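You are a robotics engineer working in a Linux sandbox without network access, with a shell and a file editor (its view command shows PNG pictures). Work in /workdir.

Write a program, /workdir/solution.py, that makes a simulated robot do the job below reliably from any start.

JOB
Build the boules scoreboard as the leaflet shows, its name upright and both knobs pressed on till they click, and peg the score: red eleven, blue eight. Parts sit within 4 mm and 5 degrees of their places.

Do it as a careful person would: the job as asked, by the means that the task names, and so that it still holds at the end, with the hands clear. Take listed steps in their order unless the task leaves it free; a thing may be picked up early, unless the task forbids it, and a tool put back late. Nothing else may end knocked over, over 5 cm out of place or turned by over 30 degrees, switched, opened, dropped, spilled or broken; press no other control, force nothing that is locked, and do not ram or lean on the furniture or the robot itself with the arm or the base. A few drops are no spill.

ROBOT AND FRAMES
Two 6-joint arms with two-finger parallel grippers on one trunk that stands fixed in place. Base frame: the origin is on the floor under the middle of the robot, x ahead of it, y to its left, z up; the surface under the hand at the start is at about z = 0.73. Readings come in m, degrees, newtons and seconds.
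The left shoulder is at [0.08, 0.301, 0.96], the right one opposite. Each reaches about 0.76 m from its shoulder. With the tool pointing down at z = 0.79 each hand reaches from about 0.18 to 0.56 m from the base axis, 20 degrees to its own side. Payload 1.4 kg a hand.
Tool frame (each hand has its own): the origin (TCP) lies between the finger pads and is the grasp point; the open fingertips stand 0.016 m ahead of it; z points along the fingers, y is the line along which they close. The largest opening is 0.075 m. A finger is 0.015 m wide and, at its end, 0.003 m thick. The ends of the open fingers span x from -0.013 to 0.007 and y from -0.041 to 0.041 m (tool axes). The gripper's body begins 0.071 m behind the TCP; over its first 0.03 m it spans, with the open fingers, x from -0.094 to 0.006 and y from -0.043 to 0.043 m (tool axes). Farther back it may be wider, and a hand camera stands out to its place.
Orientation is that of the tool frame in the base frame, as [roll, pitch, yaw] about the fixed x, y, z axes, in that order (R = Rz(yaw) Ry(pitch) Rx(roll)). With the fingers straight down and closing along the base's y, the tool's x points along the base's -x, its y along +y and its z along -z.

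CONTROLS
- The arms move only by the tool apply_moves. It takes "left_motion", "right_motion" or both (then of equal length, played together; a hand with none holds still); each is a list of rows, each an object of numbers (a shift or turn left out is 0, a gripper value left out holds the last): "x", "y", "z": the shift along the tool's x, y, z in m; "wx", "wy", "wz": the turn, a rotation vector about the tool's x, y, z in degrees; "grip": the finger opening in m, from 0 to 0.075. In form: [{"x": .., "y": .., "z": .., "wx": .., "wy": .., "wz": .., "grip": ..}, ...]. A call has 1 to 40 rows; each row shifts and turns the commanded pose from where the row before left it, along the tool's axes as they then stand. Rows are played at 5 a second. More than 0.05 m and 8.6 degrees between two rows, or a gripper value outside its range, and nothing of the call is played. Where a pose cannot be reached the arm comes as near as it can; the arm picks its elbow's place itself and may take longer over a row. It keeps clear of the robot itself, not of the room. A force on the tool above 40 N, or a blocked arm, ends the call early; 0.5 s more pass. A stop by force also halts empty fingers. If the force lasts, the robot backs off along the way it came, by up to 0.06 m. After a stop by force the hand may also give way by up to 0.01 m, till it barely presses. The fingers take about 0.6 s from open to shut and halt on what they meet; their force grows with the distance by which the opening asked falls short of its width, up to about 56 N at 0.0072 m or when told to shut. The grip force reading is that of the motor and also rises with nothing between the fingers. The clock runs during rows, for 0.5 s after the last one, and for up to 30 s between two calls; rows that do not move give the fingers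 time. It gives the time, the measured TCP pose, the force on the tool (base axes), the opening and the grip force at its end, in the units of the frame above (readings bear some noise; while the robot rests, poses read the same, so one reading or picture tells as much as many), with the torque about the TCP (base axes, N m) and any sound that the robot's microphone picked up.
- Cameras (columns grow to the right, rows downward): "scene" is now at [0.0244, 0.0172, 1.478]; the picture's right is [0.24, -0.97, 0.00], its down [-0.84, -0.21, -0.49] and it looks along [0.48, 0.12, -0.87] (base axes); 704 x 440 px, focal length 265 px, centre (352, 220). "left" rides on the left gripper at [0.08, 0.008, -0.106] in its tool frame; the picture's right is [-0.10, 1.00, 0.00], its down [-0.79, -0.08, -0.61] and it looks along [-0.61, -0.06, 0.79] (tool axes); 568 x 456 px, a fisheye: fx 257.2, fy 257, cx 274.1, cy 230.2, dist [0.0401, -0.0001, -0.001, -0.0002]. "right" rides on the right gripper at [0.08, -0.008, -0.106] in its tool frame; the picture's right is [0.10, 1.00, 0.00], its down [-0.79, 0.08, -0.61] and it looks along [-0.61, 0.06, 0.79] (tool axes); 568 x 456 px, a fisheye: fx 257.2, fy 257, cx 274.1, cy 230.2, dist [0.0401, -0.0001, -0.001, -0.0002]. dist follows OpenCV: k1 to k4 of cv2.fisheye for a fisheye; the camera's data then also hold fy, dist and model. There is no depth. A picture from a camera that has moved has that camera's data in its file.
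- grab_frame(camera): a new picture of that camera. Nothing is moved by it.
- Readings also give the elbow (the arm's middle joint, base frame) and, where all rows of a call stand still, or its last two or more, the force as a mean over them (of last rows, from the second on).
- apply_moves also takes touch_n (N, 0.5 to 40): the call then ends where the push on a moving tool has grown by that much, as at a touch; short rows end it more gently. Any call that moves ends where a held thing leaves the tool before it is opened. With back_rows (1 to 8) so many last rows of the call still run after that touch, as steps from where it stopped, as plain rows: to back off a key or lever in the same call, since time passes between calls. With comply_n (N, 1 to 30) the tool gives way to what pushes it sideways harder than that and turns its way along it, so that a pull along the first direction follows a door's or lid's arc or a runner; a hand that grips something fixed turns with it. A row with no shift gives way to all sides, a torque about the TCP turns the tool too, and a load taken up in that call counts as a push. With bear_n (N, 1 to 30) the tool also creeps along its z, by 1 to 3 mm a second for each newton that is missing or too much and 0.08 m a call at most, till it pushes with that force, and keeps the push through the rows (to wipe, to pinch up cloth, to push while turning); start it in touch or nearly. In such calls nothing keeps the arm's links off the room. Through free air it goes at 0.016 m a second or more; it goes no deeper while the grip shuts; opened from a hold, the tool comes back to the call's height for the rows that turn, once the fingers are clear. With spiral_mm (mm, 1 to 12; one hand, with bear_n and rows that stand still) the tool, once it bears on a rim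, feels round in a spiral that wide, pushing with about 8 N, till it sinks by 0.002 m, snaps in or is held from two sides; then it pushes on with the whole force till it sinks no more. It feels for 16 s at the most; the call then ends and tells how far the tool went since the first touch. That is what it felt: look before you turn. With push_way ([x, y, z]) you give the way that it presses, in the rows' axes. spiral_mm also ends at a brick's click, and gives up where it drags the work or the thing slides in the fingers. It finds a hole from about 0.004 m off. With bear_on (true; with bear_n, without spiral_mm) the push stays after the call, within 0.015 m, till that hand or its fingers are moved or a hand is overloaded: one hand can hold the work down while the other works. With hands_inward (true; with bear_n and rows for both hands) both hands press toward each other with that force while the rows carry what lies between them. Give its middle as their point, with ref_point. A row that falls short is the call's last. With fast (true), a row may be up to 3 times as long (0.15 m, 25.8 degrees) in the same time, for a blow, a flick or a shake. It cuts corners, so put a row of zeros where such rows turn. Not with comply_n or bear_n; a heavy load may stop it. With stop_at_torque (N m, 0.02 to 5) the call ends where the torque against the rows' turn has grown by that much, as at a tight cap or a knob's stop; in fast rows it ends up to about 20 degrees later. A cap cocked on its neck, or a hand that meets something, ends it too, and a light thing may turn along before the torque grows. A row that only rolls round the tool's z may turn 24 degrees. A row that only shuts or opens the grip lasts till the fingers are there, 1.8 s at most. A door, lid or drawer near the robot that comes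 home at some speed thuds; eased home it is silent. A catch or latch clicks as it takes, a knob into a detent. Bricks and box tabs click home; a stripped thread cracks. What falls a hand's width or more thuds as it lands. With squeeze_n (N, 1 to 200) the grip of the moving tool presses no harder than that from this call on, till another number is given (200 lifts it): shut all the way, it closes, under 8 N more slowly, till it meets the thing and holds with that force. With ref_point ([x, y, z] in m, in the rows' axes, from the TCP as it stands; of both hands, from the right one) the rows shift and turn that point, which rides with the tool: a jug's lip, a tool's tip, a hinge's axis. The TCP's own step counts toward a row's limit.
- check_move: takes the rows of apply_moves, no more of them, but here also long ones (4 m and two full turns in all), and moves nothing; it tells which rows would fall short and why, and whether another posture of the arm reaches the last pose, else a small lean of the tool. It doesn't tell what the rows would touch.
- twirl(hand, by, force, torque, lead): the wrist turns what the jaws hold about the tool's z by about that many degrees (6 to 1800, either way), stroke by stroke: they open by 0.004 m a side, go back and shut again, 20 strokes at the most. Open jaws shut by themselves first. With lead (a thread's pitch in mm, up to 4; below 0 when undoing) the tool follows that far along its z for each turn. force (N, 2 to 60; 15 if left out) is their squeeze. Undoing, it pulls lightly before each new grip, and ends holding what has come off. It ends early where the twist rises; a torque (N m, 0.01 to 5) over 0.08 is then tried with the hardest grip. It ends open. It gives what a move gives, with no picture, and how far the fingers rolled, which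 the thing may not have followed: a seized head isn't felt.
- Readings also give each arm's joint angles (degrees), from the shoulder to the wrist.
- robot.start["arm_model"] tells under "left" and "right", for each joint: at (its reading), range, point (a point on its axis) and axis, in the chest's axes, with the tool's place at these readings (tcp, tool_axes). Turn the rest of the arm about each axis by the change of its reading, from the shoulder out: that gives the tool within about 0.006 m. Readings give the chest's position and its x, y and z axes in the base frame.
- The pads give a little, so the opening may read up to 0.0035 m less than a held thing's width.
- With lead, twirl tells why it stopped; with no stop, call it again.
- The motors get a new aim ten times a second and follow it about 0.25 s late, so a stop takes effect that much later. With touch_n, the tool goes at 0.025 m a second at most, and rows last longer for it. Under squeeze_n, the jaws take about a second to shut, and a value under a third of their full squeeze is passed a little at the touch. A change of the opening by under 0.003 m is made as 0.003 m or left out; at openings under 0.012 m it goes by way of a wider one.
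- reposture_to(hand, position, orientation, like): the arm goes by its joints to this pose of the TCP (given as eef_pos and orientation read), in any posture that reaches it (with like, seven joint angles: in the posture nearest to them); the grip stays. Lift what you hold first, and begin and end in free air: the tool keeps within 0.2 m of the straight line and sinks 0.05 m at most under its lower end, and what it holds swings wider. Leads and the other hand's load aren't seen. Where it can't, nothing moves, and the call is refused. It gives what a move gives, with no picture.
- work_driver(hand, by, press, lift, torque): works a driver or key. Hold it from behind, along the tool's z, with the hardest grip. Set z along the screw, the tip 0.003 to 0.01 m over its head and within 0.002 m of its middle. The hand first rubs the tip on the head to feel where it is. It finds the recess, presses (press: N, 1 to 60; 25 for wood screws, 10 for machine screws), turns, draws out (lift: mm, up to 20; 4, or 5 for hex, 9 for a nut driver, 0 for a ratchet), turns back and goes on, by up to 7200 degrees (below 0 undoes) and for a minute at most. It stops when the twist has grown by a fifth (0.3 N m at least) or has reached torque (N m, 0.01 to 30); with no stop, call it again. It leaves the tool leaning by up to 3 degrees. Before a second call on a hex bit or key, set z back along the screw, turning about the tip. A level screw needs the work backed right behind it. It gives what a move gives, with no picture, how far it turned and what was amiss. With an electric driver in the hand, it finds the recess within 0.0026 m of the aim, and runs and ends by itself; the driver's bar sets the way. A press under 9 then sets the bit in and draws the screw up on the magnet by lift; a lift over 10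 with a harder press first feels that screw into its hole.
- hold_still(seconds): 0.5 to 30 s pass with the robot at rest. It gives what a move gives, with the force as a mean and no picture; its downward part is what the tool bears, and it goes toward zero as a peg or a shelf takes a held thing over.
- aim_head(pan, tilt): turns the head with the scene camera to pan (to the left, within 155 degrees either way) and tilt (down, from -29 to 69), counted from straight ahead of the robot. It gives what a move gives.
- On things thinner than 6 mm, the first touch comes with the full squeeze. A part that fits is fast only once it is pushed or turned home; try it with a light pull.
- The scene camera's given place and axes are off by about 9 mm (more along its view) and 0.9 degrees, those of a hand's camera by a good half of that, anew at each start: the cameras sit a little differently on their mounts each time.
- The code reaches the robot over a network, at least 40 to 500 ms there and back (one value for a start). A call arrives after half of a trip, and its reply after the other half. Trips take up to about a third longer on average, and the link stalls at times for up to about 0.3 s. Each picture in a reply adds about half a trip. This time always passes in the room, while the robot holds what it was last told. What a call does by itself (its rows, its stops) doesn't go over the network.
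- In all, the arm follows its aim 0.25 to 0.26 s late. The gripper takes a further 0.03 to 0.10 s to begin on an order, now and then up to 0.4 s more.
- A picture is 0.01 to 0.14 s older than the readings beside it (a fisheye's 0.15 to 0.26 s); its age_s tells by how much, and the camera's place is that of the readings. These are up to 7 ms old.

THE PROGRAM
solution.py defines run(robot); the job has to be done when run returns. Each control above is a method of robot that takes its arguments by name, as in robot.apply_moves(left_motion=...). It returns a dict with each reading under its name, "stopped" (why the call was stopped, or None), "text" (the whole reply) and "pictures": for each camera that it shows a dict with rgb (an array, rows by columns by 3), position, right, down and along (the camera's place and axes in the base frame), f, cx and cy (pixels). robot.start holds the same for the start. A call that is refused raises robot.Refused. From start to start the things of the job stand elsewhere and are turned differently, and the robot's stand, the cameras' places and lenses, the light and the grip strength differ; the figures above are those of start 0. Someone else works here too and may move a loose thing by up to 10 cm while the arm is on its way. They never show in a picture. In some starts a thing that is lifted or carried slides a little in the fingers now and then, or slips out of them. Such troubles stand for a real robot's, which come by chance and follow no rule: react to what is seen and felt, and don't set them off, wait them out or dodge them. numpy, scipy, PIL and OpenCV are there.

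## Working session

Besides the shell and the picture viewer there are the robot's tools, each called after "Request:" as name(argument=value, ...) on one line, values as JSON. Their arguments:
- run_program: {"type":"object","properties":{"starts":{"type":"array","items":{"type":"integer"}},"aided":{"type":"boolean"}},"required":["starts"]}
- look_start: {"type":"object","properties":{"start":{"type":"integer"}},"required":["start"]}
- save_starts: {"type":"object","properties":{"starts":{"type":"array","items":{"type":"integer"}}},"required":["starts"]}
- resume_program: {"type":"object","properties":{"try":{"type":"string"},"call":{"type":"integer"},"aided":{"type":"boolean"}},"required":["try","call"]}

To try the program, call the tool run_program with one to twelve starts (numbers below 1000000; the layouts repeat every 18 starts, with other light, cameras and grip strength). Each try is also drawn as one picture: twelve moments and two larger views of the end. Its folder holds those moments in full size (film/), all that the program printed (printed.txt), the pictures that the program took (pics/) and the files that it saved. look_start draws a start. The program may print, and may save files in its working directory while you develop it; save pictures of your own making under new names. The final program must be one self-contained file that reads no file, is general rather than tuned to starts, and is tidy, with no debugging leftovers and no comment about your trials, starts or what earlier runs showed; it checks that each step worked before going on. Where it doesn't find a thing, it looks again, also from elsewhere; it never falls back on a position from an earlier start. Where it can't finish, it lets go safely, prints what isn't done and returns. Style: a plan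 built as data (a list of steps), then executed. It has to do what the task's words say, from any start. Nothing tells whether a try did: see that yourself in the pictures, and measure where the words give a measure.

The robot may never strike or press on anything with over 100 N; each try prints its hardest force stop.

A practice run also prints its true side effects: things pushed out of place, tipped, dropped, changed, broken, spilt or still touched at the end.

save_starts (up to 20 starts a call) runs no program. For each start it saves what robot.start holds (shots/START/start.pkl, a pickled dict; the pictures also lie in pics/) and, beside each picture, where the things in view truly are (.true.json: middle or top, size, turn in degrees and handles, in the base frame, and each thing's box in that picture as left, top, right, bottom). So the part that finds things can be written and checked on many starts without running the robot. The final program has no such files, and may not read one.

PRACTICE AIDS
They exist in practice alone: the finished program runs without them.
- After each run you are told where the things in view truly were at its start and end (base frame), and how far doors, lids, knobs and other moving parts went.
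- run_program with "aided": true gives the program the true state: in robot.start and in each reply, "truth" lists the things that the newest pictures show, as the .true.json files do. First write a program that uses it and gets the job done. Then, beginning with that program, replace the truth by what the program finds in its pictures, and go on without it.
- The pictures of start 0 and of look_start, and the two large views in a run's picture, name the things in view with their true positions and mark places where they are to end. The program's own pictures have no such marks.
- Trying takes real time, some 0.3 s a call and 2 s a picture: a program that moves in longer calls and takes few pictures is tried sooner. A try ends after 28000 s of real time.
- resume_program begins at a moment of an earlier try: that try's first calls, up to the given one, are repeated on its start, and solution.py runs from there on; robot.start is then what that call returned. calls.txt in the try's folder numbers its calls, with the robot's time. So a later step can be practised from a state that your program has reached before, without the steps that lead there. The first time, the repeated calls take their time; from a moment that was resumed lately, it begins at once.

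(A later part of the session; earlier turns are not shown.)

```bash
cd /workdir && cat src/a_geometry.py src/b_shapes.py
```

```text
"""Builds the boules scoreboard from its leaflet and pegs the score.

Every part has a small model. One filter fits the models' edges to the pictures of all three
cameras, and so learns where the parts are and how far the arms are from their readings. Grips and
paths are searched for in that picture of the table. The job is a list of steps; each is looked at
after it was done, and is done again where it didn't work.
"""
import itertools
import math
from collections import Counter
from dataclasses import dataclass

import cv2
import numpy as np
from scipy.spatial import ConvexHull
from scipy.spatial.transform import Rotation

SCORE = {"red": 11, "blue": 8}
TABLE = 0.73
HANDS = ("left", "right")
X, Y, Z = np.eye(3)


class Trouble(Exception):
    """A step didn't work this time."""


class NoWay(Trouble):
    """No clear way was found, and nothing has moved."""


class NoGrip(Trouble):
    """No grip takes a part where it has to go."""


# ---------------------------------------------------------------- geometry (metres and degrees)

def norm(v, **options):
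    return np.linalg.norm(v, **options)


def unit(v):
    v = np.asarray(v, float)
    return v / np.maximum(norm(v, axis=-1, keepdims=True), 1e-12)


def shift(x=0.0, y=0.0, z=0.0):
    """A pose, or an array of poses, that only shifts."""
    x, y, z = np.broadcast_arrays(x, y, z)
    T = np.tile(np.eye(4), x.shape + (1, 1))
    T[..., 0, 3], T[..., 1, 3], T[..., 2, 3] = x, y, z
    return T


def move(v):
    return shift(*np.moveaxis(np.asarray(v, float), -1, 0))


def turn(axis, degrees):
    """A pose, or an array of poses, that only turns about a unit axis."""
    a = np.radians(degrees)[..., None, None]
    K = np.zeros((4, 4))
    K[:3, :3] = np.cross(np.eye(3), axis)
    return np.eye(4) + np.sin(a) * K + (1 - np.cos(a)) * (K @ K)


def twist(v):
    """The pose of a shift and a rotation vector in radians."""
    T = move(v[:3])
    T[:3, :3] = cv2.Rodrigues(np.array(v[3:], float))[0]
    return T


def untwist(T):
    return np.r_[T[:3, 3], Rotation.from_matrix(T[:3, :3]).as_rotvec()]


def frame(axes, origin=(0, 0, 0)):
    T = move(origin)
    T[:3, :3] = Rotation.from_matrix(np.array(axes, float).T).as_matrix()
    return T


def inv(T):
    out = np.array(T)
    out[..., :3, :3] = np.swapaxes(T[..., :3, :3], -1, -2)
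    out[..., :3, 3] = -(out[..., :3, :3] @ T[..., :3, 3:])[..., 0]
    return out


def apply(T, points):
    """Points moved by a pose; an array of poses gives an array of results."""
    points = np.asarray(points, float)
    origin = T[..., :3, 3] if points.ndim == 1 else T[..., None, :3, 3]
    return points @ np.swapaxes(T[..., :3, :3], -1, -2) + origin


def between(A, B, shares):
    """Poses on the straight way from one to another."""
    step = untwist(inv(A) @ B)
    return np.array([A @ twist(step * share) for share in shares])


def apart(A, B):
    """The distance and the angle between poses."""
    trace = (A[..., :3, :3] * B[..., :3, :3]).sum((-1, -2))
    return norm(A[..., :3, 3] - B[..., :3, 3], axis=-1), np.degrees(np.arccos(np.clip((trace - 1) / 2, -1, 1)))


def angle(u, v):
    return np.degrees(np.arccos(np.clip((unit(u) * unit(v)).sum(-1), -1, 1)))


def heading(v):
    return np.degrees(np.arctan2(v[..., 1], v[..., 0]))


def wrap(degrees):
    return (degrees + 180) % 360 - 180


def grid(*values):
    """All combinations of the values, as one array for each."""
    return [g.ravel() for g in np.meshgrid(*[np.asarray(v, float) for v in values], indexing="ij")]


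def span(reach, step):
    n = int(reach / step + 0.5)
    return np.arange(-n, n + 1) * step


def circle(axis, count):
    u = unit(np.cross(axis, X if abs(axis[0]) < 0.8 else Y))
    a = np.arange(count)[:, None] * (2 * np.pi / count) + 0.1
    return np.cos(a) * u + np.sin(a) * np.cross(axis, u)


def corners(low, high):
    return np.array(list(itertools.product(*zip(low, high))), float)


DOWN = np.diag([-1.0, 1.0, -1.0, 1.0])


def hand_axes(yaw=0.0, lean=0.0, roll=0.0):
    """Fingers down, then leant forward, headed along yaw and rolled about themselves."""
    return turn(Z, yaw) @ turn(Y, -np.asarray(lean)) @ DOWN @ turn(Z, roll)


class Chain:
    """An arm's joints in closed form: a yaw, three pitches, a side bend and a roll."""
    JOINTS = [0, 1, 3, 4, 5, 6]
    LEVEL = np.array([0.0, 0.0, 90.0, 0.0, 90.0, 0.0])
    AHEAD = frame([-Z, Y, X])

    def __init__(self, start, hand):
        model = start["arm_model"][hand]
        self.low, self.high = np.array(model["range"])[self.JOINTS].T
        chest = frame(start["chest axes"], start["chest position"])
        T, points = chest, []
        for joint, level in zip(self.JOINTS, self.LEVEL):
            point = np.array(model["point"][joint])
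            points.append(apply(T, point))
            T = T @ move(point) @ turn(unit(model["axis"][joint]), level - model["at"][joint]) @ move(-point)
        wrist = np.array([points[4][0], points[0][1], points[5][2]])
        self.side = math.copysign(1, model["axis"][0][2])
        self.base = np.array([points[0][0], points[0][1], points[1][2]])
        self.stub = points[1][0] - points[0][0]
        self.upper = points[2][2] - points[1][2]
        self.fore = norm(points[3] - points[2])
        self.crook = math.degrees(math.asin((points[3][2] - points[2][2]) / self.fore))
        self.neck = wrist[0] - points[3][0]
        self.tool = self.AHEAD[:3, :3].T @ (apply(T, model["tcp"]) - wrist)

    def links(self, q):
        """Frames at the shoulder, elbow, forearm's end and wrist, and the tool's pose."""
        q = np.moveaxis(np.asarray(q, float) - self.LEVEL, -1, 0)
        shoulder = move(self.base) @ turn(Z, self.side * q[0]) @ shift(self.stub) @ turn(Y, q[1])
        elbow = shoulder @ shift(z=self.upper) @ turn(Y, q[2] - self.crook)
        end = elbow @ shift(self.fore) @ turn(Y, q[3] + self.crook)
        wrist = end @ shift(self.neck) @ turn(Z, -self.side * q[4])
        return shoulder, elbow, end, wrist, wrist @ turn(X, self.side * q[5]) @ self.AHEAD @ move(self.tool)

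    def pose(self, q):
        return self.links(q)[-1]

    def jacobian(self, q):
        """The tool's shift and turn (radians) for one degree at each joint."""
        shoulder, elbow, end, wrist, tool = self.links(q)
        axes = np.array([self.side * Z, shoulder[:3, 1], elbow[:3, 1], end[:3, 1],
                         -self.side * wrist[:3, 2], self.side * wrist[:3, 0]])
        points = np.array([self.base] + [T[:3, 3] for T in (shoulder, elbow, end, wrist, wrist)])
        return np.radians(np.vstack([np.cross(axes, tool[:3, 3] - points).T, axes.T]))

    def angles(self, T):
        """Joint angles for poses of the tool; the elbow is far out of its range where the arm is too short."""
        wrist = apply(T, -self.tool) - self.base
        yaw = heading(wrist)
        M = turn(Z, -yaw) @ T @ inv(self.AHEAD)
        pitch = np.arctan2(-M[..., 2, 0], M[..., 0, 0])
        bend = np.degrees(np.arcsin(np.clip(M[..., 1, 0], -1, 1)))
        roll = np.degrees(np.arctan2(-M[..., 1, 2], M[..., 1, 1]))
        out = np.hypot(wrist[..., 0], wrist[..., 1]) - self.stub - self.neck * np.cos(pitch)
        up = wrist[..., 2] + self.neck * np.sin(pitch)
        c = (out ** 2 + up ** 2 - self.upper ** 2 - self.fore ** 2) / (2 * self.upper * self.fore)
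        fold = np.arccos(np.clip(c, -1, 1))
        shoulder = np.degrees(np.arctan2(out, up) - np.arctan2(self.fore * np.sin(fold), self.upper + self.fore * np.cos(fold)))
        elbow = np.degrees(fold) + self.crook
        return np.stack([self.side * yaw, shoulder, np.where(c < 1, elbow, -300 * c),
                         wrap(np.degrees(pitch) - shoulder - elbow + 90), 90 - self.side * bend, self.side * roll], -1)

    def slack(self, q):
        """Degrees to the nearest joint limit; a stretched elbow and a hard side bend count as limits."""
        low = np.maximum(self.low, [-110, -60, self.crook + 12, -90, 12, -180])
        high = np.minimum(self.high, [110, 110, 180, 90, 168, 180])
        return np.minimum(q - low, high - q).min(-1)


# ---------------------------------------------------------------- the parts' models (millimetres)

MM = 0.001
CUES = ("crease", "hole", "dark", "steel", "white", "wood", "red", "blue", "yellow", "orange", "brown")


class Shape:
    """A thing's looks and bulk: edges to find in pictures, and convex solids. Built in millimetres."""

    def __init__(self):
        self.solids, self.blocks, self.rods, self.balls = [], [], [], []
        self.edges = np.zeros((0, 17))

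    def solid(self, vertices):
        vertices = np.asarray(vertices, float) * MM
        planes = ConvexHull(vertices).equations
        self.solids.append(planes[np.unique(planes.round(5), axis=0, return_index=True)[1]])
        self.blocks.append((vertices.min(0), vertices.max(0)))
        return self

    @property
    def middle(self):
        return np.mean(self.blocks[0], axis=0)

    def spheres(self):
        """Centres and radii of spheres that fill the blocks."""
        rows = []
        for low, high in self.blocks:
            radius = (high - low).min() / 2
            counts = np.ceil((high - low - 2 * radius) / max(1.6 * radius, 0.012) - 1e-6).astype(int) + 1
            centres = grid(*[np.linspace(a + radius, b - radius, n) for a, b, n in zip(low, high, counts)])
            rows.append(np.column_stack(centres + [np.full(counts.prod(), radius)]))
        return np.vstack(rows)

    def _edge(self, points, along, out, face, other, cue):
        columns = [np.broadcast_to(np.asarray(v, float), points.shape) for v in (along, out, face, other)]
        labels = np.tile([CUES.index(cue), norm(points[1] - points[0]) * MM], (len(points), 1))
        self.edges = np.vstack([self.edges, np.hstack([points * MM, labels] + columns)])

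    def line(self, a, b, out, face, other, cue, gap=4):
        """A straight edge between two faces; out points away from the stuff that cue names."""
        a, b = np.asarray(a, float), np.asarray(b, float)
        points = np.linspace(a, b, max(3, round(norm(b - a) / gap)) + 2)[1:-1]
        self._edge(points, unit(b - a), out, face, other, cue)
        return self

    def box(self, low, high, cue=None, skip=()):
        """skip names the faces, like "-z", whose edges don't show."""
        ends = np.array([low, high], float)
        for u, i, j in itertools.product(range(3), (0, 1), (0, 1)):
            v = (u + 1) % 3
            if cue and "-+"[i] + "xyz"[u] not in skip and "-+"[j] + "xyz"[v] not in skip:
                a, b = ends.copy()
                a[u] = b[u] = ends[i, u]
                a[v] = b[v] = ends[j, v]
                one, two = np.eye(3)[u] * (2 * i - 1), np.eye(3)[v] * (2 * j - 1)
                self.line(a, b, one + two, one, two, cue)
        return self.solid(corners(low, high))

    def patch(self, centre, u, v, cue, gap=2):
        """A rectangle with the half sides u and v, in the face that looks along u x v."""
        face = unit(np.cross(u, v))
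        for out, along in ((u, v), (-u, v), (v, u), (-v, u)):
            self.line(centre + out - along, centre + out + along, out, face, face, cue, gap)
        return self

    def hole(self, centre, face, radius, count):
        rim = circle(face, count)
        self._edge(centre + radius * rim, np.cross(face, rim), rim, face, face, "hole")
        return self

    def rod(self, x, y, low, high, radius, cue, rims=()):
        """An upright cylinder; rims lists the ends (-1, 1) that show."""
        self.rods.append((np.array([x, y, low]) * MM, np.array([x, y, high]) * MM, radius * MM, CUES.index(cue)))
        ring = circle(Z, 24)
        for end in rims:
            centre = np.array([x, y, high if end > 0 else low])
            self._edge(centre + radius * ring, np.cross(Z, ring), ring + end * Z, end * Z, ring, cue)
        return self.solid(np.vstack([radius * circle(Z, 12) + (x, y, z) for z in (low, high)]))

    def ball(self, z, radius, cue):
        self.balls.append((z * MM * Z, radius * MM, CUES.index(cue)))
        return self.solid(np.vstack([radius * (math.cos(a) * circle(Z, 8) + math.sin(a) * Z) + z * Z
                                     for a in (-1.3, -0.65, 0, 0.65, 1.3)]))

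    def outline(self, eye):
        """The edge points that face an eye, as rows of place, cue, spacing, direction and outward way."""
        E = self.edges.copy()
        view = unit(eye - E[:, :3])
        facing = np.sort([(view * E[:, 11:14]).sum(1), (view * E[:, 14:17]).sum(1)], axis=0)
        flat = (E[:, 11:14] * E[:, 14:17]).sum(1) > 0.99
        E[(facing[0] > 0) & ~flat, 3] = CUES.index("crease")
        rows = [E[np.where(flat | (facing[0] > 0), facing[0] > 0.15, facing[1] > 0), :11]]
        for a, b, radius, cue in self.rods:
            off = (eye - a) * (1, 1, 0)
            c = min(radius / max(norm(off), 1e-6), 1.0)
            line = np.linspace(a, b, max(3, round(norm(b - a) / 0.002)) + 2)[1:-1]
            for side in (-1, 1) if c < 0.9 else ():
                out = c * unit(off) + side * math.sqrt(1 - c * c) * np.cross(Z, unit(off))
                rows.append(np.hstack([line + radius * out, np.tile(np.r_[cue, 0.002, Z, out], (len(line), 1))]))
        for centre, radius, cue in self.balls:
            view, c = unit(eye - centre), min(radius / norm(eye - centre), 0.99)
            ring = circle(view, 48)
            out = c * view + math.sqrt(1 - c * c) * ring
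            rows.append(np.hstack([centre + radius * out, np.tile([cue, radius / 8], (48, 1)), np.cross(view, ring), out]))
        return np.vstack(rows)

    def hides(self, eye, points, grow):
        """Which points lie in or behind the solids, grown by so much, as seen from the eye."""
        hidden = np.zeros(len(points), bool)
        for planes in self.solids:
            start = planes[:, :3] @ eye + planes[:, 3] - grow
            if start.max() > 0:
                slope = (points - eye) @ planes[:, :3].T + 1e-12
                t = -start / slope
                hidden |= np.where(slope < 0, t, 0).max(1) < np.where(slope >= 0, t, 1).min(1).clip(0, 1)
        return hidden


FOOT_TOP, POST_HEIGHT, BAR_HEIGHT, TENON = 25.6, 165.0, 24.0, 18.0
SIDE = {"red": -1, "blue": 1}
CHALK_HOLE, RING = (25.0, -26.0), (-25.0, -26.0)


def mortise(colour):
    return np.array([65.0 * SIDE[colour], 22.0, FOOT_TOP])


def score_hole(points):
    """Even scores run up a post's left side and odd ones up its right."""
    return np.array([10.0 if points % 2 else -10.0, -9.0, 16.0 + 21.0 * (points // 2)])


def foot_shape():
    """It stands on z = 0 with its front to -y; so do the other parts."""
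    shape = Shape().box((-110, -52, 0), (110, 52, FOOT_TOP), "wood")
    for colour in SIDE:
        shape.patch(mortise(colour), 16.5 * X, 6.3 * Y, "hole")
    return shape.hole(np.r_[CHALK_HOLE, FOOT_TOP], Z, 6.4, 20).rod(*RING, FOOT_TOP, 31, 15, "crease", (1,))


def post_shape(colour):
    left, right = sorted((20 * SIDE[colour], -26 * SIDE[colour]))
    shape = Shape().box((left, -9, 0), (right, 9, POST_HEIGHT), colour)
    for points in range(14):
        shape.hole(score_hole(points), -Y, 2.7, 8)
    return shape.box((-16, -6, -TENON), (16, 6, 0), "wood", ("+z",)).rod(0, 0, POST_HEIGHT, POST_HEIGHT + 34, 4, "wood")


def bar_shape():
    shape = Shape().box((-95, -12, 0), (95, 12, BAR_HEIGHT), "wood")
    for x in (-65, 65):
        shape.hole(np.array([x, 0, BAR_HEIGHT]), Z, 4.4, 16).hole(x * X, -Z, 4.4, 16)
    return shape


def leaflet_shape():
    """A panel that leans back from its lower edge; its brown plan view stands out."""
    up = np.array([0, math.sin(math.radians(28)), math.cos(math.radians(28))])
    plan = 101.5 * X + 50 * up
    shape = Shape().patch(153 * up, 210 * X, 149 * up, "white", 12).patch(plan, 72.5 * X, 34 * up, "wood", 4)
    shape.solid([plan + x * X + h * up + y * Y for x in (-72.5, 72.5) for h in (-34, 34) for y in (0, 5)])
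    for k in range(8):
        shape.solid([x * X + (37.7 * k + h) * up + y * Y for x in (-210, 210) for h in (0, 37.7) for y in (0, 170 - 22 * k)])
    return shape


@dataclass
class Grip:
    pose: np.ndarray         # the tool's, in the thing's frame
    width: float
    cost: float


def pinches(width, points, closing, ahead, tilts, pads, cost):
    """Grips that close along an axis, tilted about it from ahead, with a point at a place (x, z) on the pads."""
    grips = []
    for point, tilt, (x, z), side in itertools.product(points, tilts, pads, (1, -1)):
        way = turn(closing, tilt)[:3, :3] @ ahead
        pose = frame([np.cross(side * closing, way), side * closing, way], np.array(point) * MM) @ shift(-x * MM, 0, -z * MM)
        grips.append(Grip(pose, width * MM, cost(point, tilt) + 0.1 * (z - pads[0][1])))
    return grips


def resting(shape, *turns):
    """The shape, turned in these ways, with its middle over the origin and its lowest point on z = 0."""
    poses = []
    for T in turns:
        T = T @ move(-shape.middle)
        lowest = min(apply(T, corners(*block))[:, 2].min() for block in shape.blocks)
        poses.append(shift(z=-lowest) @ T)
    return poses


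@dataclass(eq=False)
class Kind:
    """What is known of a kind of thing beforehand."""
    shape: Shape
    cue: str                 # the stuff that it is sought by
    rests: list              # how it can lie on the table, the usual way first
    twins: np.ndarray        # turns that leave it the same
    grips: list = ()
    squeeze: float = 50.0
    weight: float = 0.1
    spare: float = 0.008     # between it and each open finger
    contrast: float = 1.0    # how well its edges show


SAME, HALVES, ROUND = turn(Z, [0]), turn(Z, [0, 180]), turn(Z, np.arange(0, 360, 15))
UPRIGHT, LYING = np.eye(4), turn(X, -90)


def make_kinds():
    foot, bar, holder = foot_shape(), bar_shape(), Shape().box((-110, -25, 0), (110, 25, 22), "brown")
    slate, leaflet = Shape().box((-43.5, -3, 0), (43.5, 3, 160), "dark"), leaflet_shape()
    jack, chalk = Shape().ball(0, 15, "orange"), Shape().rod(0, 0, 0, 60, 6, "white", (-1, 1))
    knob = Shape().ball(19, 15, "steel").rod(0, 0, 0, 10, 12.5, "steel", (-1,))
    peg = Shape().rod(0, 0, -17.5, 0, 7.1, "yellow", (-1, 1)).rod(0, 0, 0, 16, 2.5, "wood", (1,))
    walls = [pinches(2 * half, [(x, y, FOOT_TOP) for x in (-65, 65)], Y, -Z, span(30, 5), [(-4, -0.5)], lambda p, t: abs(t) / 12)
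             for y, half in ((40.1, 11.9), (-18.1, 33.9))]
    kinds = {
        "foot": Kind(foot, "wood", resting(foot, UPRIGHT), SAME, walls[0] + walls[1], 200, 4.8, 0.0035),
        "bar": Kind(bar, "wood", resting(bar, UPRIGHT, LYING), HALVES,
                    pinches(24, [(x, 0, 12) for x in span(30, 15)], Y, -Z, span(60, 10), [(0, 4), (0, 8)], lambda p, t: abs(p[0]) / 30),
                    200, 0.8),
        "holder": Kind(holder, "brown", resting(holder, UPRIGHT), SAME),
        "leaflet": Kind(leaflet, "wood", resting(leaflet, UPRIGHT), SAME),
        "slate": Kind(slate, "dark", resting(slate, LYING, UPRIGHT), HALVES,
                      pinches(6, [(x, 0, z) for x in span(24, 12) for z in (146, 153)], Y, -Z, span(80, 5), [(0, 3)],
                              lambda p, t: abs(p[0]) / 30 + (p[2] - 146) / 20), 200, 2.2),
        "jack": Kind(jack, "orange", resting(jack, UPRIGHT), (ROUND[:, None] @ turn(X, span(60, 15))).reshape(-1, 4, 4),
                     pinches(30, [(0, 0, 0)], X, -Z, [0], [(0, 4), (0, 8)], lambda p, t: 0), 25),
        "chalk": Kind(chalk, "white", resting(chalk, LYING, UPRIGHT), ROUND,
                      pinches(12, [(0, 0, 44), (0, 0, 52)], X, -Z, np.arange(0, 121, 10), [(0, 4), (0, 9)],
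                              lambda p, t: (p[2] - 44) / 20), 35, contrast=0.8),
        "knob": Kind(knob, "steel", resting(knob, UPRIGHT, turn(X, -82)), ROUND,
                     pinches(30, [(0, 0, 19)], X, -Z, np.arange(0, 101, 10), [(-1, 2), (0, 6)], lambda p, t: t / 60),
                     200, 0.6, contrast=0.72),
        "peg": Kind(peg, "yellow", resting(peg, LYING, UPRIGHT), ROUND,
                    pinches(14, [(0, 0, -12), (0, 0, -9)], X, Z, np.arange(40, 131, 5), [(1, 9), (2, 11)], lambda p, t: t / 60)
                    + pinches(33.5, [(0, 0, -0.75)], Z, Y, span(40, 10), [(1, 8)], lambda p, t: 2), 40, contrast=0.87),
    }
    for colour in SIDE:
        post = post_shape(colour)
        kinds[colour] = Kind(post, colour, resting(post, *(LYING @ turn(Z, [0, 180, 90, -90]))), SAME,
                             pinches(46, [(-3 * SIDE[colour], 0, z) for z in range(30, 141, 15)], X, Y, np.arange(-70, 41, 5),
                                     [(0, 4), (0, 8)], lambda p, t: abs(p[2] - 70) / 60), 200, 0.95)
    return kinds


KINDS = make_kinds()
PARTS = {"foot": "foot", "red post": "red", "blue post": "blue", "holder": "holder", "name bar": "bar", "slate": "slate",
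         "leaflet": "leaflet", "jack": "jack", "chalk": "chalk", "first knob": "knob", "second knob": "knob",
         "first peg": "peg", "second peg": "peg"}
IN_HOLDER = {"slate": (-55, 0, 6), "chalk": (32, 0, 6), "jack": (86, 0, 37)}


# ---------------------------------------------------------------- the robot's model

OPEN = 0.075
CAMERA_MOUNTS = {"left": twist(np.r_[0.0795, 0.0078, -0.1068, np.radians([-28.5, -31.4, 91.7])]),
                 "right": twist(np.r_[0.0795, -0.0076, -0.1059, np.radians([-30.6, -27.75, 81.05])])}
JAW_OUTLINE = [
    [(-42.7, -37.5, -39.1), (-16.3, -37.5, -0.8), (-3.7, -37.5, 13.2), (5.6, -37.5, 13.4)],
    [(7.2, -39.6, 13.5), (8, -44.2, -14.3), (7.9, -61.8, -55.9), (7.2, -62.5, -63.5), (-21.4, -63, -63.3)],
    [(7.2, 37.5, 14.1), (-3.9, 37.5, 13.9), (-16.7, 37.5, 0.6), (-28, 37.5, -17.3)],
    [(-25.3, 59.4, -70.5), (6.2, 61.2, -69.1), (4.7, 62.2, -51.8), (7.2, 59.6, -49.1), (7.4, 44.5, -13.8), (7.3, 39.9, 12.3)],
    [(7.4, 26.4, -65.2), (8.2, 5, -65.7)],
    [(-41, -30.2, -98.6), (-39.3, -29.1, -89.2)],
    [(-31.7, 27.3, -91.2), (-30.9, 27.7, -99.4)],
]
FINGER_PROFILE = [(12, -6, 4), (5, -13, 5), (-4, -20, 7), (-15, -27, 10), (-29, -37, 16), (-45, -48, 22), (-61, -62, 26)]
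PALM = Shape().box((-94, -43, -105), (8, 43, -64)).rod(-44, 0, -215, -105, 31, "dark").box((-14, -22, -135), (101, 22, -110))
FINGERS = {side: Shape().solid([(x, side * y, z) for z, far, thick in FINGER_PROFILE + [(14, -4, 3), (-70, -62, 25)]
                                for x, y in ((far, 0), (8, 0), (8, thick - 1), (0.4 * far, thick - 1))]) for side in (-1, 1)}
TRUNK = Shape().box((-70, -450, 815), (165, 450, 892)).box((-60, -45, 892), (40, 45, 1330))
LIMB, WRIST = Shape().box((-20, -42, -42), (280, 42, 42)), Shape().box((-30, -35, -35), (100, 35, 95))


def jaw_shape(hand):
    """The open jaws' outline as their own camera sees it; the right hand mirrors the left."""
    shape, mirror = Shape(), 1 if hand == "left" else -1
    for line in JAW_OUTLINE:
        line = np.array(line) * (1, mirror, 1)
        for a, b in zip(line, line[1:]):
            view = unit(CAMERA_MOUNTS[hand][:3, 3] / MM - a)
            shape.line(a, b, mirror * np.cross(b - a, view), view, view, "dark", 2.5)
    return shape
```

```bash
cd /workdir && cat src/c_picture.py src/d_world.py
```

```text
# ---------------------------------------------------------------- pictures

# A stuff's colour against the table's: hue and its spread in degrees, least and usual saturation.
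COLOURS = {"wood": (39, 12, 0.1, 0.32), "red": (2, 11, 0.25, 0.6), "blue": (-141, 20, 0.2, 0.5),
           "yellow": (53, 7, 0.35, 0.7), "orange": (27, 6, 0.5, 0.8), "brown": (27, 14, 0.06, 0.2)}
SHADES = {"hole": -2.5, "dark": -2.5, "steel": -3.0, "white": 5.0}


def ramp(value, low, high):
    return np.clip((value - low) / (high - low), 0, 1)


def sample(image, pixels):
    pixels = np.ascontiguousarray(pixels, np.float32)
    return cv2.remap(image, pixels, None, cv2.INTER_LINEAR, borderMode=cv2.BORDER_REPLICATE)


class Picture:
    """One picture with its lens, and maps of how much each pixel looks like each stuff."""

    def __init__(self, data):
        self.rgb = np.asarray(data["rgb"], np.float32)[..., :3]
        self.size = np.array(self.rgb.shape[1::-1])
        self.f = np.array([data["f"], data.get("fy", data["f"])], float)
        self.centre = np.array([data["cx"], data["cy"]], float)
        self.bend = np.r_[data["dist"][::-1], 1.0] if data.get("model") == "fisheye" else None
        self.given = frame([data["right"], data["down"], data["along"]], data["position"])
        self.tone = np.log(cv2.GaussianBlur(self.rgb, (0, 0), 0.6) + 12)
        self.white = np.zeros(3, np.float32)
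        self.maps = {}

    def project(self, points):
        r = np.maximum(np.hypot(points[..., 0], points[..., 1]), 1e-9)
        t = np.minimum(np.arctan2(r, points[..., 2]), 1.5)
        out = np.tan(t) if self.bend is None else t * np.polyval(self.bend, t * t)
        return points[..., :2] * (out / r)[..., None] * self.f + self.centre

    def shows(self, pixels):
        inside = ((pixels > 3) & (pixels < self.size - 4)).all(-1)
        return inside if self.bend is None else inside & (norm(pixels - self.centre, axis=-1) < 275)

    def balance(self, table_pixels):
        """Takes the table's colour for grey."""
        self.white = np.median(sample(self.tone, table_pixels[None])[0], axis=0)

    def likeness(self, cue):
        if cue not in self.maps:
            tone = self.tone - self.white
            a, b = tone[..., 0] - (tone[..., 1] + tone[..., 2]) / 2, (tone[..., 1] - tone[..., 2]) * math.sqrt(0.75)
            if cue in COLOURS:
                hue, spread, least, usual = COLOURS[cue]
                off = wrap(np.degrees(np.arctan2(b, a)) - hue)
                like = ramp(np.hypot(a, b), least, usual) * ramp(np.abs(off), 2 * spread, spread)
            elif cue == "plain":
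                like = ramp(np.hypot(a, b), 0.25, 0.12) * ramp(tone.max(-1), -1.3, -0.9)
            else:
                like = SHADES[cue] * (tone.min(-1) if cue == "white" else tone.max(-1))
            self.maps[cue] = like.astype(np.float32)
        return self.maps[cue]

    def _slopes(self, cue, blur):
        """Steps across a blurred map; without a cue, the tensor of the colours' steps."""
        if (cue, blur) not in self.maps:
            image = cv2.GaussianBlur(self.likeness(cue) if cue else self.tone, (0, 0), blur) * (blur / 3)
            x, y = cv2.Sobel(image, -1, 1, 0), cv2.Sobel(image, -1, 0, 1)
            self.maps[cue, blur] = np.dstack([x, y] if cue else [(x * x).mean(-1), (x * y).mean(-1), (y * y).mean(-1)])
        return self.maps[cue, blur]

    def evidence(self, pixels, normals, cues, blur):
        """How well blurred edges fit each of many outlines, point by point."""
        nx, ny = normals.T.astype(np.float32)
        xx, xy, yy = np.moveaxis(sample(self._slopes(None, blur), pixels), -1, 0)
        across = np.maximum(xx * nx * nx + 2 * xy * nx * ny + yy * ny * ny, 0)
        score = 0.4 * np.tanh((np.sqrt(across) - np.sqrt(np.maximum(xx + yy - across, 0))) / 0.25)
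        for cue in set(cues) - {0}:
            k = cues == cue
            step = sample(self._slopes(CUES[cue], blur), pixels[:, k])
            score[:, k] += 0.6 * np.tanh(-(step[..., 0] * nx[k] + step[..., 1] * ny[k]) / 0.7)
        return score

    def peaks(self, pixels, normals, cues, reach):
        """Edges near points, along their normals: offsets in pixels, and weights that are 0 where there is none."""
        s = span(reach + 2, 0.5)
        along = normals[:, ::-1] * (-1, 1)
        line = pixels[:, None] + s[:, None] * normals[:, None]
        profile = sum(cv2.remap(self.rgb, (line + a * along[:, None]).astype(np.float32), None, cv2.INTER_CUBIC,
                                borderMode=cv2.BORDER_REPLICATE) for a in (-1.2, 0, 1.2)) / 3
        slope = norm(profile[:, 5:-3] - profile[:, 3:-5], axis=-1)
        a, b, c = slope[:, :-2], slope[:, 1:-1], slope[:, 2:]
        offsets = s[5:-5] + 0.25 * (a - c) / np.minimum(a - 2 * b + c, -1e-6)
        tone = np.log(np.maximum(profile, 0) + 12)
        weights = ((b > a) & (b >= c)) * ramp(norm(tone[:, 7:-3] - tone[:, 3:-7], axis=-1), 0.05, 0.25)
        for cue in set(cues) - {0}:
            k = cues == cue
            like = sample(self.likeness(CUES[cue]), line[k])
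            step = like[:, 1:-9] - like[:, 9:-1]
            weights[k] *= np.clip(1.5 * step + (0.1 if CUES[cue] == "hole" else 0.4), 0.25 * (CUES[cue] != "hole"), 1)
        return np.where(weights > 0, offsets, 0), weights


# ---------------------------------------------------------------- the filter

def spread(mm, degrees, axes=np.eye(4)):
    """A pose's covariance from its spreads along and about some axes."""
    R = np.kron(np.eye(2), axes[:3, :3])
    sigma = np.r_[np.broadcast_to(mm, 3) * MM, np.radians(np.broadcast_to(degrees, 3))]
    return R * sigma ** 2 @ R.T


def adjoint(T):
    A = np.kron(np.eye(2), T[:3, :3])
    A[:3, 3:] = np.cross(T[:3, 3], T[:3, :3].T).T
    return A


class Filter:
    """A Kalman filter on the errors of all its members."""

    def __init__(self):
        self.members, self.P = [], np.zeros((0, 0))

    def enrol(self, member, covariance):
        n = len(self.P)
        self.members.append(member)
        self.P = np.pad(self.P, (0, len(covariance)))
        self.P[n:, n:] = covariance
        return slice(n, len(self.P))

    def fade(self, index, keep, noise):
        self.P[index] *= keep
        self.P[:, index] *= keep
        self.P[index, index] += noise

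    def update(self, G, H, b):
        """Takes in the information H and b about G times the errors."""
        PG = self.P @ G.T
        gain = PG @ np.linalg.inv(np.eye(len(H)) + H @ G @ PG)
        self.P -= gain @ H @ PG.T
        self.P = (self.P + self.P.T) / 2
        for member in self.members:
            member.correct(gain[member.index] @ b)


class Frame:
    """A pose that rides on its parent, known only so well."""

    def __init__(self, kalman, parent=None, rel=np.eye(4), covariance=np.zeros((6, 6))):
        self.kalman, self.parent, self.rel = kalman, parent, rel
        self.index = kalman.enrol(self, covariance)

    @property
    def pose(self):
        return self.parent.pose @ self.rel if self.parent else self.rel

    def jacobian(self):
        J = self.parent.jacobian() if self.parent else np.zeros((6, len(self.kalman.P)))
        J[:, self.index] = adjoint(self.pose)
        return J

    def correct(self, error):
        self.rel = self.rel @ twist(error)

    def settle(self, parent, rel, covariance):
        self.parent, self.rel = parent, rel
        self.kalman.fade(self.index, 0.0, covariance)

    def loosen(self, covariance):
        self.kalman.fade(self.index, 1.0, covariance)


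class Joints:
    """Where an arm truly is, given its readings: a shifted base, and joints with offsets, sag, play and drift."""
    OFFSET, SAG, SLUMP = [0.8, 0.7, 0.8, 2.8, 1.6, 2.1], [0, 2, 2, 4, 4, 2], [0, 0, 0, 0.12, 0.15, 0.1]
    PLAY, DRIFT = [0.12, 0.03, 0.03, 0.06, 0.08, 0.1], [0.06, 0.06, 0.06, 0.1, 0.12, 0.1]

    def __init__(self, kalman, chain, q):
        self.kalman, self.chain = kalman, chain
        sigma = np.r_[[0.005] * 3, self.OFFSET, self.SAG, self.SLUMP, self.PLAY, self.DRIFT]
        # The readings are nearly right about the fingertips' place, so the base's shift undoes most of the offsets there.
        tie = np.eye(len(sigma))
        tie[:3, 4:8] = -chain.jacobian(q)[:3, 1:5]
        self.index = kalman.enrol(self, tie * sigma ** 2 @ tie.T)
        self.values, self.way, self.q = np.zeros(len(sigma)), np.zeros(6), q
        self.read(q)

    def _terms(self, q):
        J = self.chain.jacobian(q)
        weight = self.chain.pose(q)[:3, :3] @ (-0.035, 0, -0.1)
        lever = -np.degrees(J[2] + np.cross(J[3:].T, weight)[:, 2])
        return np.hstack([np.diag(v) for v in (np.ones(6), lever, np.tanh(lever / 0.01), -self.way, np.ones(6))])

    def read(self, q):
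        keep = math.exp(-norm(q - self.q) / 40)
        self.values[-6:] *= keep
        self.kalman.fade(slice(self.index.stop - 6, self.index.stop), keep, (1 - keep ** 2) * np.diag(self.DRIFT) ** 2)
        self.way = np.clip(self.way + (q - self.q) / 0.15, -1, 1)
        self.q, self.terms = q, self._terms(q)
        self.correct(0.0)

    def correct(self, error):
        self.values = self.values + error
        self.true = self.q + self.terms @ self.values[3:]
        self.pose = move(self.values[:3]) @ self.chain.pose(self.true)

    def jacobian(self):
        J = np.zeros((6, len(self.kalman.P)))
        J[:, self.index] = np.hstack([np.eye(6, 3), adjoint(move(self.pose[:3, 3])) @ self.chain.jacobian(self.true) @ self.terms])
        return J

    def reading_for(self, true):
        return true - self._terms(true) @ self.values[3:]


class Body(Frame):
    """A thing with a shape; known tells whether its pose can be trusted."""

    def __init__(self, kalman, name, kind):
        super().__init__(kalman)
        self.name, self.kind, self.shape = name, kind, kind.shape
        self.known, self.fits = False, []
        self.tumbled = False     # whether it may lie in any way, and on the foot too
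        self.failures = []       # the arms and grips that it didn't work with

    @property
    def centre(self):
        return apply(self.pose, self.shape.middle)

    @property
    def seated(self):
        return isinstance(self.parent, Body) and self.parent.name != "holder"

    def rides_on(self, other):
        return self is other or (isinstance(self.parent, Body) and self.parent.rides_on(other))


GOOD = 0.4


@dataclass
class Fit:
    """How a body's edges matched a picture: its shift from the guess, and the information about that."""
    shift: np.ndarray
    H: np.ndarray
    b: np.ndarray
    quality: float
    length: float
    surprise: float

    @property
    def merit(self):
        """Above 0 where the picture speaks for the body being there."""
        return (self.quality - GOOD) * math.sqrt(min(self.length, 400))


class View:
    """A picture, taken by a camera of the filter, in which bodies are matched."""

    def __init__(self, world, camera, data):
        self.world, self.camera, self.picture = world, camera, Picture(data)
        x, y = grid(np.arange(0.25, 0.65, 0.01), np.arange(-0.4, 0.7, 0.01))
        table = np.c_[x, y, np.full(len(x), TABLE)]
        table = table[self.sees(table)]
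        if len(table) > 150:
            self.picture.balance(self.pixels(table))
            world.whites[camera] = self.picture.white
        self.picture.white = world.whites.get(camera, self.picture.white)

    def pixels(self, points):
        return self.picture.project(apply(inv(self.camera.pose), points))

    def sees(self, points, but=()):
        seen = self.picture.shows(self.pixels(points))
        seen[seen] = ~self.world.hides(self.camera.pose[:3, 3], points[seen], but)
        return seen

    def _outline(self, body, M):
        """The rows of a body's outline that show when its pose in the camera is M."""
        eye = inv(M)[:3, 3]
        rows = body.shape.outline(eye)
        rows = rows[~body.shape.hides(eye, rows[:, :3], -0.0006)]
        if not body.shape.solids:
            return rows[self.picture.shows(self.picture.project(apply(M, rows[:, :3])))]
        return rows[self.sees(apply(self.camera.pose @ M, rows[:, :3]), [body])]

    def _edges(self, rows, M):
        """Pixels, normals, pixel lengths and the pixels' Jacobians by the body's pose."""
        points = rows[:, :3]
        pixels = self.picture.project(apply(M, points))
        slope = np.stack([self.picture.project(apply(M, points + 1e-5 * axis)) - pixels for axis in np.eye(3)], -1) / 1e-5
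        along, out = (slope @ rows[:, 5:8, None])[..., 0], (slope @ rows[:, 8:11, None])[..., 0]
        normals = unit(along)[:, ::-1] * (-1, 1)
        normals *= np.where((normals * out).sum(1) < 0, -1, 1)[:, None]
        return pixels, normals, norm(along, axis=1) * rows[:, 4], np.concatenate([slope, np.cross(points[:, None], slope)], -1)

    def _seek(self, rows, M, S):
        """The shift, within the covariance S, at which an outline best fits the blurred picture."""
        rows = rows[::1 + len(rows) // 110]
        pixels, normals, lengths, J = self._edges(rows, M)
        values, vectors = np.linalg.eigh(S)
        root = vectors * np.sqrt(np.maximum(values, 0))
        _, sways, ways = np.linalg.svd((J @ root).reshape(-1, 6) / math.sqrt(len(rows)), full_matrices=False)
        root, weights = root @ ways.T, np.minimum(lengths, 6)
        if sways[0] < 1.0:
            return np.zeros(6)
        size = norm(pixels.std(0))
        blurs = [b for b in (6.0, 3.0, 1.5) if b < min(sways[0], size / 2)] + [1.0]
        random = np.random.default_rng(0)
        z = random.normal(size=(int(np.clip(40 * np.maximum(sways / blurs[0], 1).prod(), 400, 6000)), 6)) * 1.4 * np.minimum(sways, 1)
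        for blur in blurs:
            for _ in range(2):
                moved = pixels + (z @ (J @ root).reshape(-1, 6).T).reshape(len(z), -1, 2)
                score = self.picture.evidence(moved, normals, rows[:, 3].astype(int), blur) @ weights / weights.sum()
                best = z[np.argsort(0.005 * (z * z).sum(1) - score)[:30]]
                z = np.vstack([best, np.repeat(best, 15, 0) + random.normal(size=(450, 6)) * np.minimum(0.6 * blur / sways, 0.4)])
        return root @ best[0]

    def match(self, body, pose, S):
        """Fits a body, guessed at a pose with the covariance S against the camera, to the picture's edges."""
        guess = inv(self.camera.pose) @ pose
        rows = self._outline(body, guess)
        if len(rows) < 10:
            return None
        x = self._seek(rows, guess, S)
        for reach, widths in ((4, (1.6, 1.2, 0.9)), (2.5, (0.9, 0.7, 0.6)), (2, (0.6, 0.5))):
            M = guess @ twist(x)
            rows = rows if reach < 2.5 else self._outline(body, M)
            if len(rows) < 10:
                return None
            pixels, normals, lengths, J = self._edges(rows, M)
            A = (normals[:, None] @ J)[:, 0]
            scale = norm(A[:, :3], axis=1) * MM
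            offsets, strengths = self.picture.peaks(pixels, normals, rows[:, 3].astype(int), reach)
            offsets, lengths = offsets + (A @ x)[:, None], np.minimum(lengths, 4)
            for width in widths:
                near = strengths * np.exp(-0.5 * ((offsets - (A @ x)[:, None]) / np.hypot(width, 0.25 * scale)[:, None]) ** 2)
                found = near.sum(1)
                weights = lengths / 4 * found / (found + 0.3)
                weights *= min(1.0, 20 / max(weights.sum(), 1e-6)) / ((0.6 * width) ** 2 + (0.2 * scale) ** 2)
                H, b = A.T @ (A * weights[:, None]), A.T @ (weights * (near * offsets).sum(1) / (found + 1e-9))
                pull = np.linalg.solve(np.eye(6) + H @ S, b)
                x = S @ pull
        lengths = lengths * (rows[:, 3] > 0)
        quality = near.max(1) @ lengths / (lengths.sum() + 5) / body.kind.contrast
        return Fit(x, H, b, float(quality), float(lengths.sum()), float(pull @ x))

    def coupling(self, body):
        """How the filter's errors shift a body against the camera."""
        return adjoint(inv(body.pose)) @ (body.jacobian() - self.camera.jacobian())

    def fit(self, body, extra=0.0):
        G = self.coupling(body)
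        return self.match(body, body.pose, G @ self.world.kalman.P @ G.T + extra)
```

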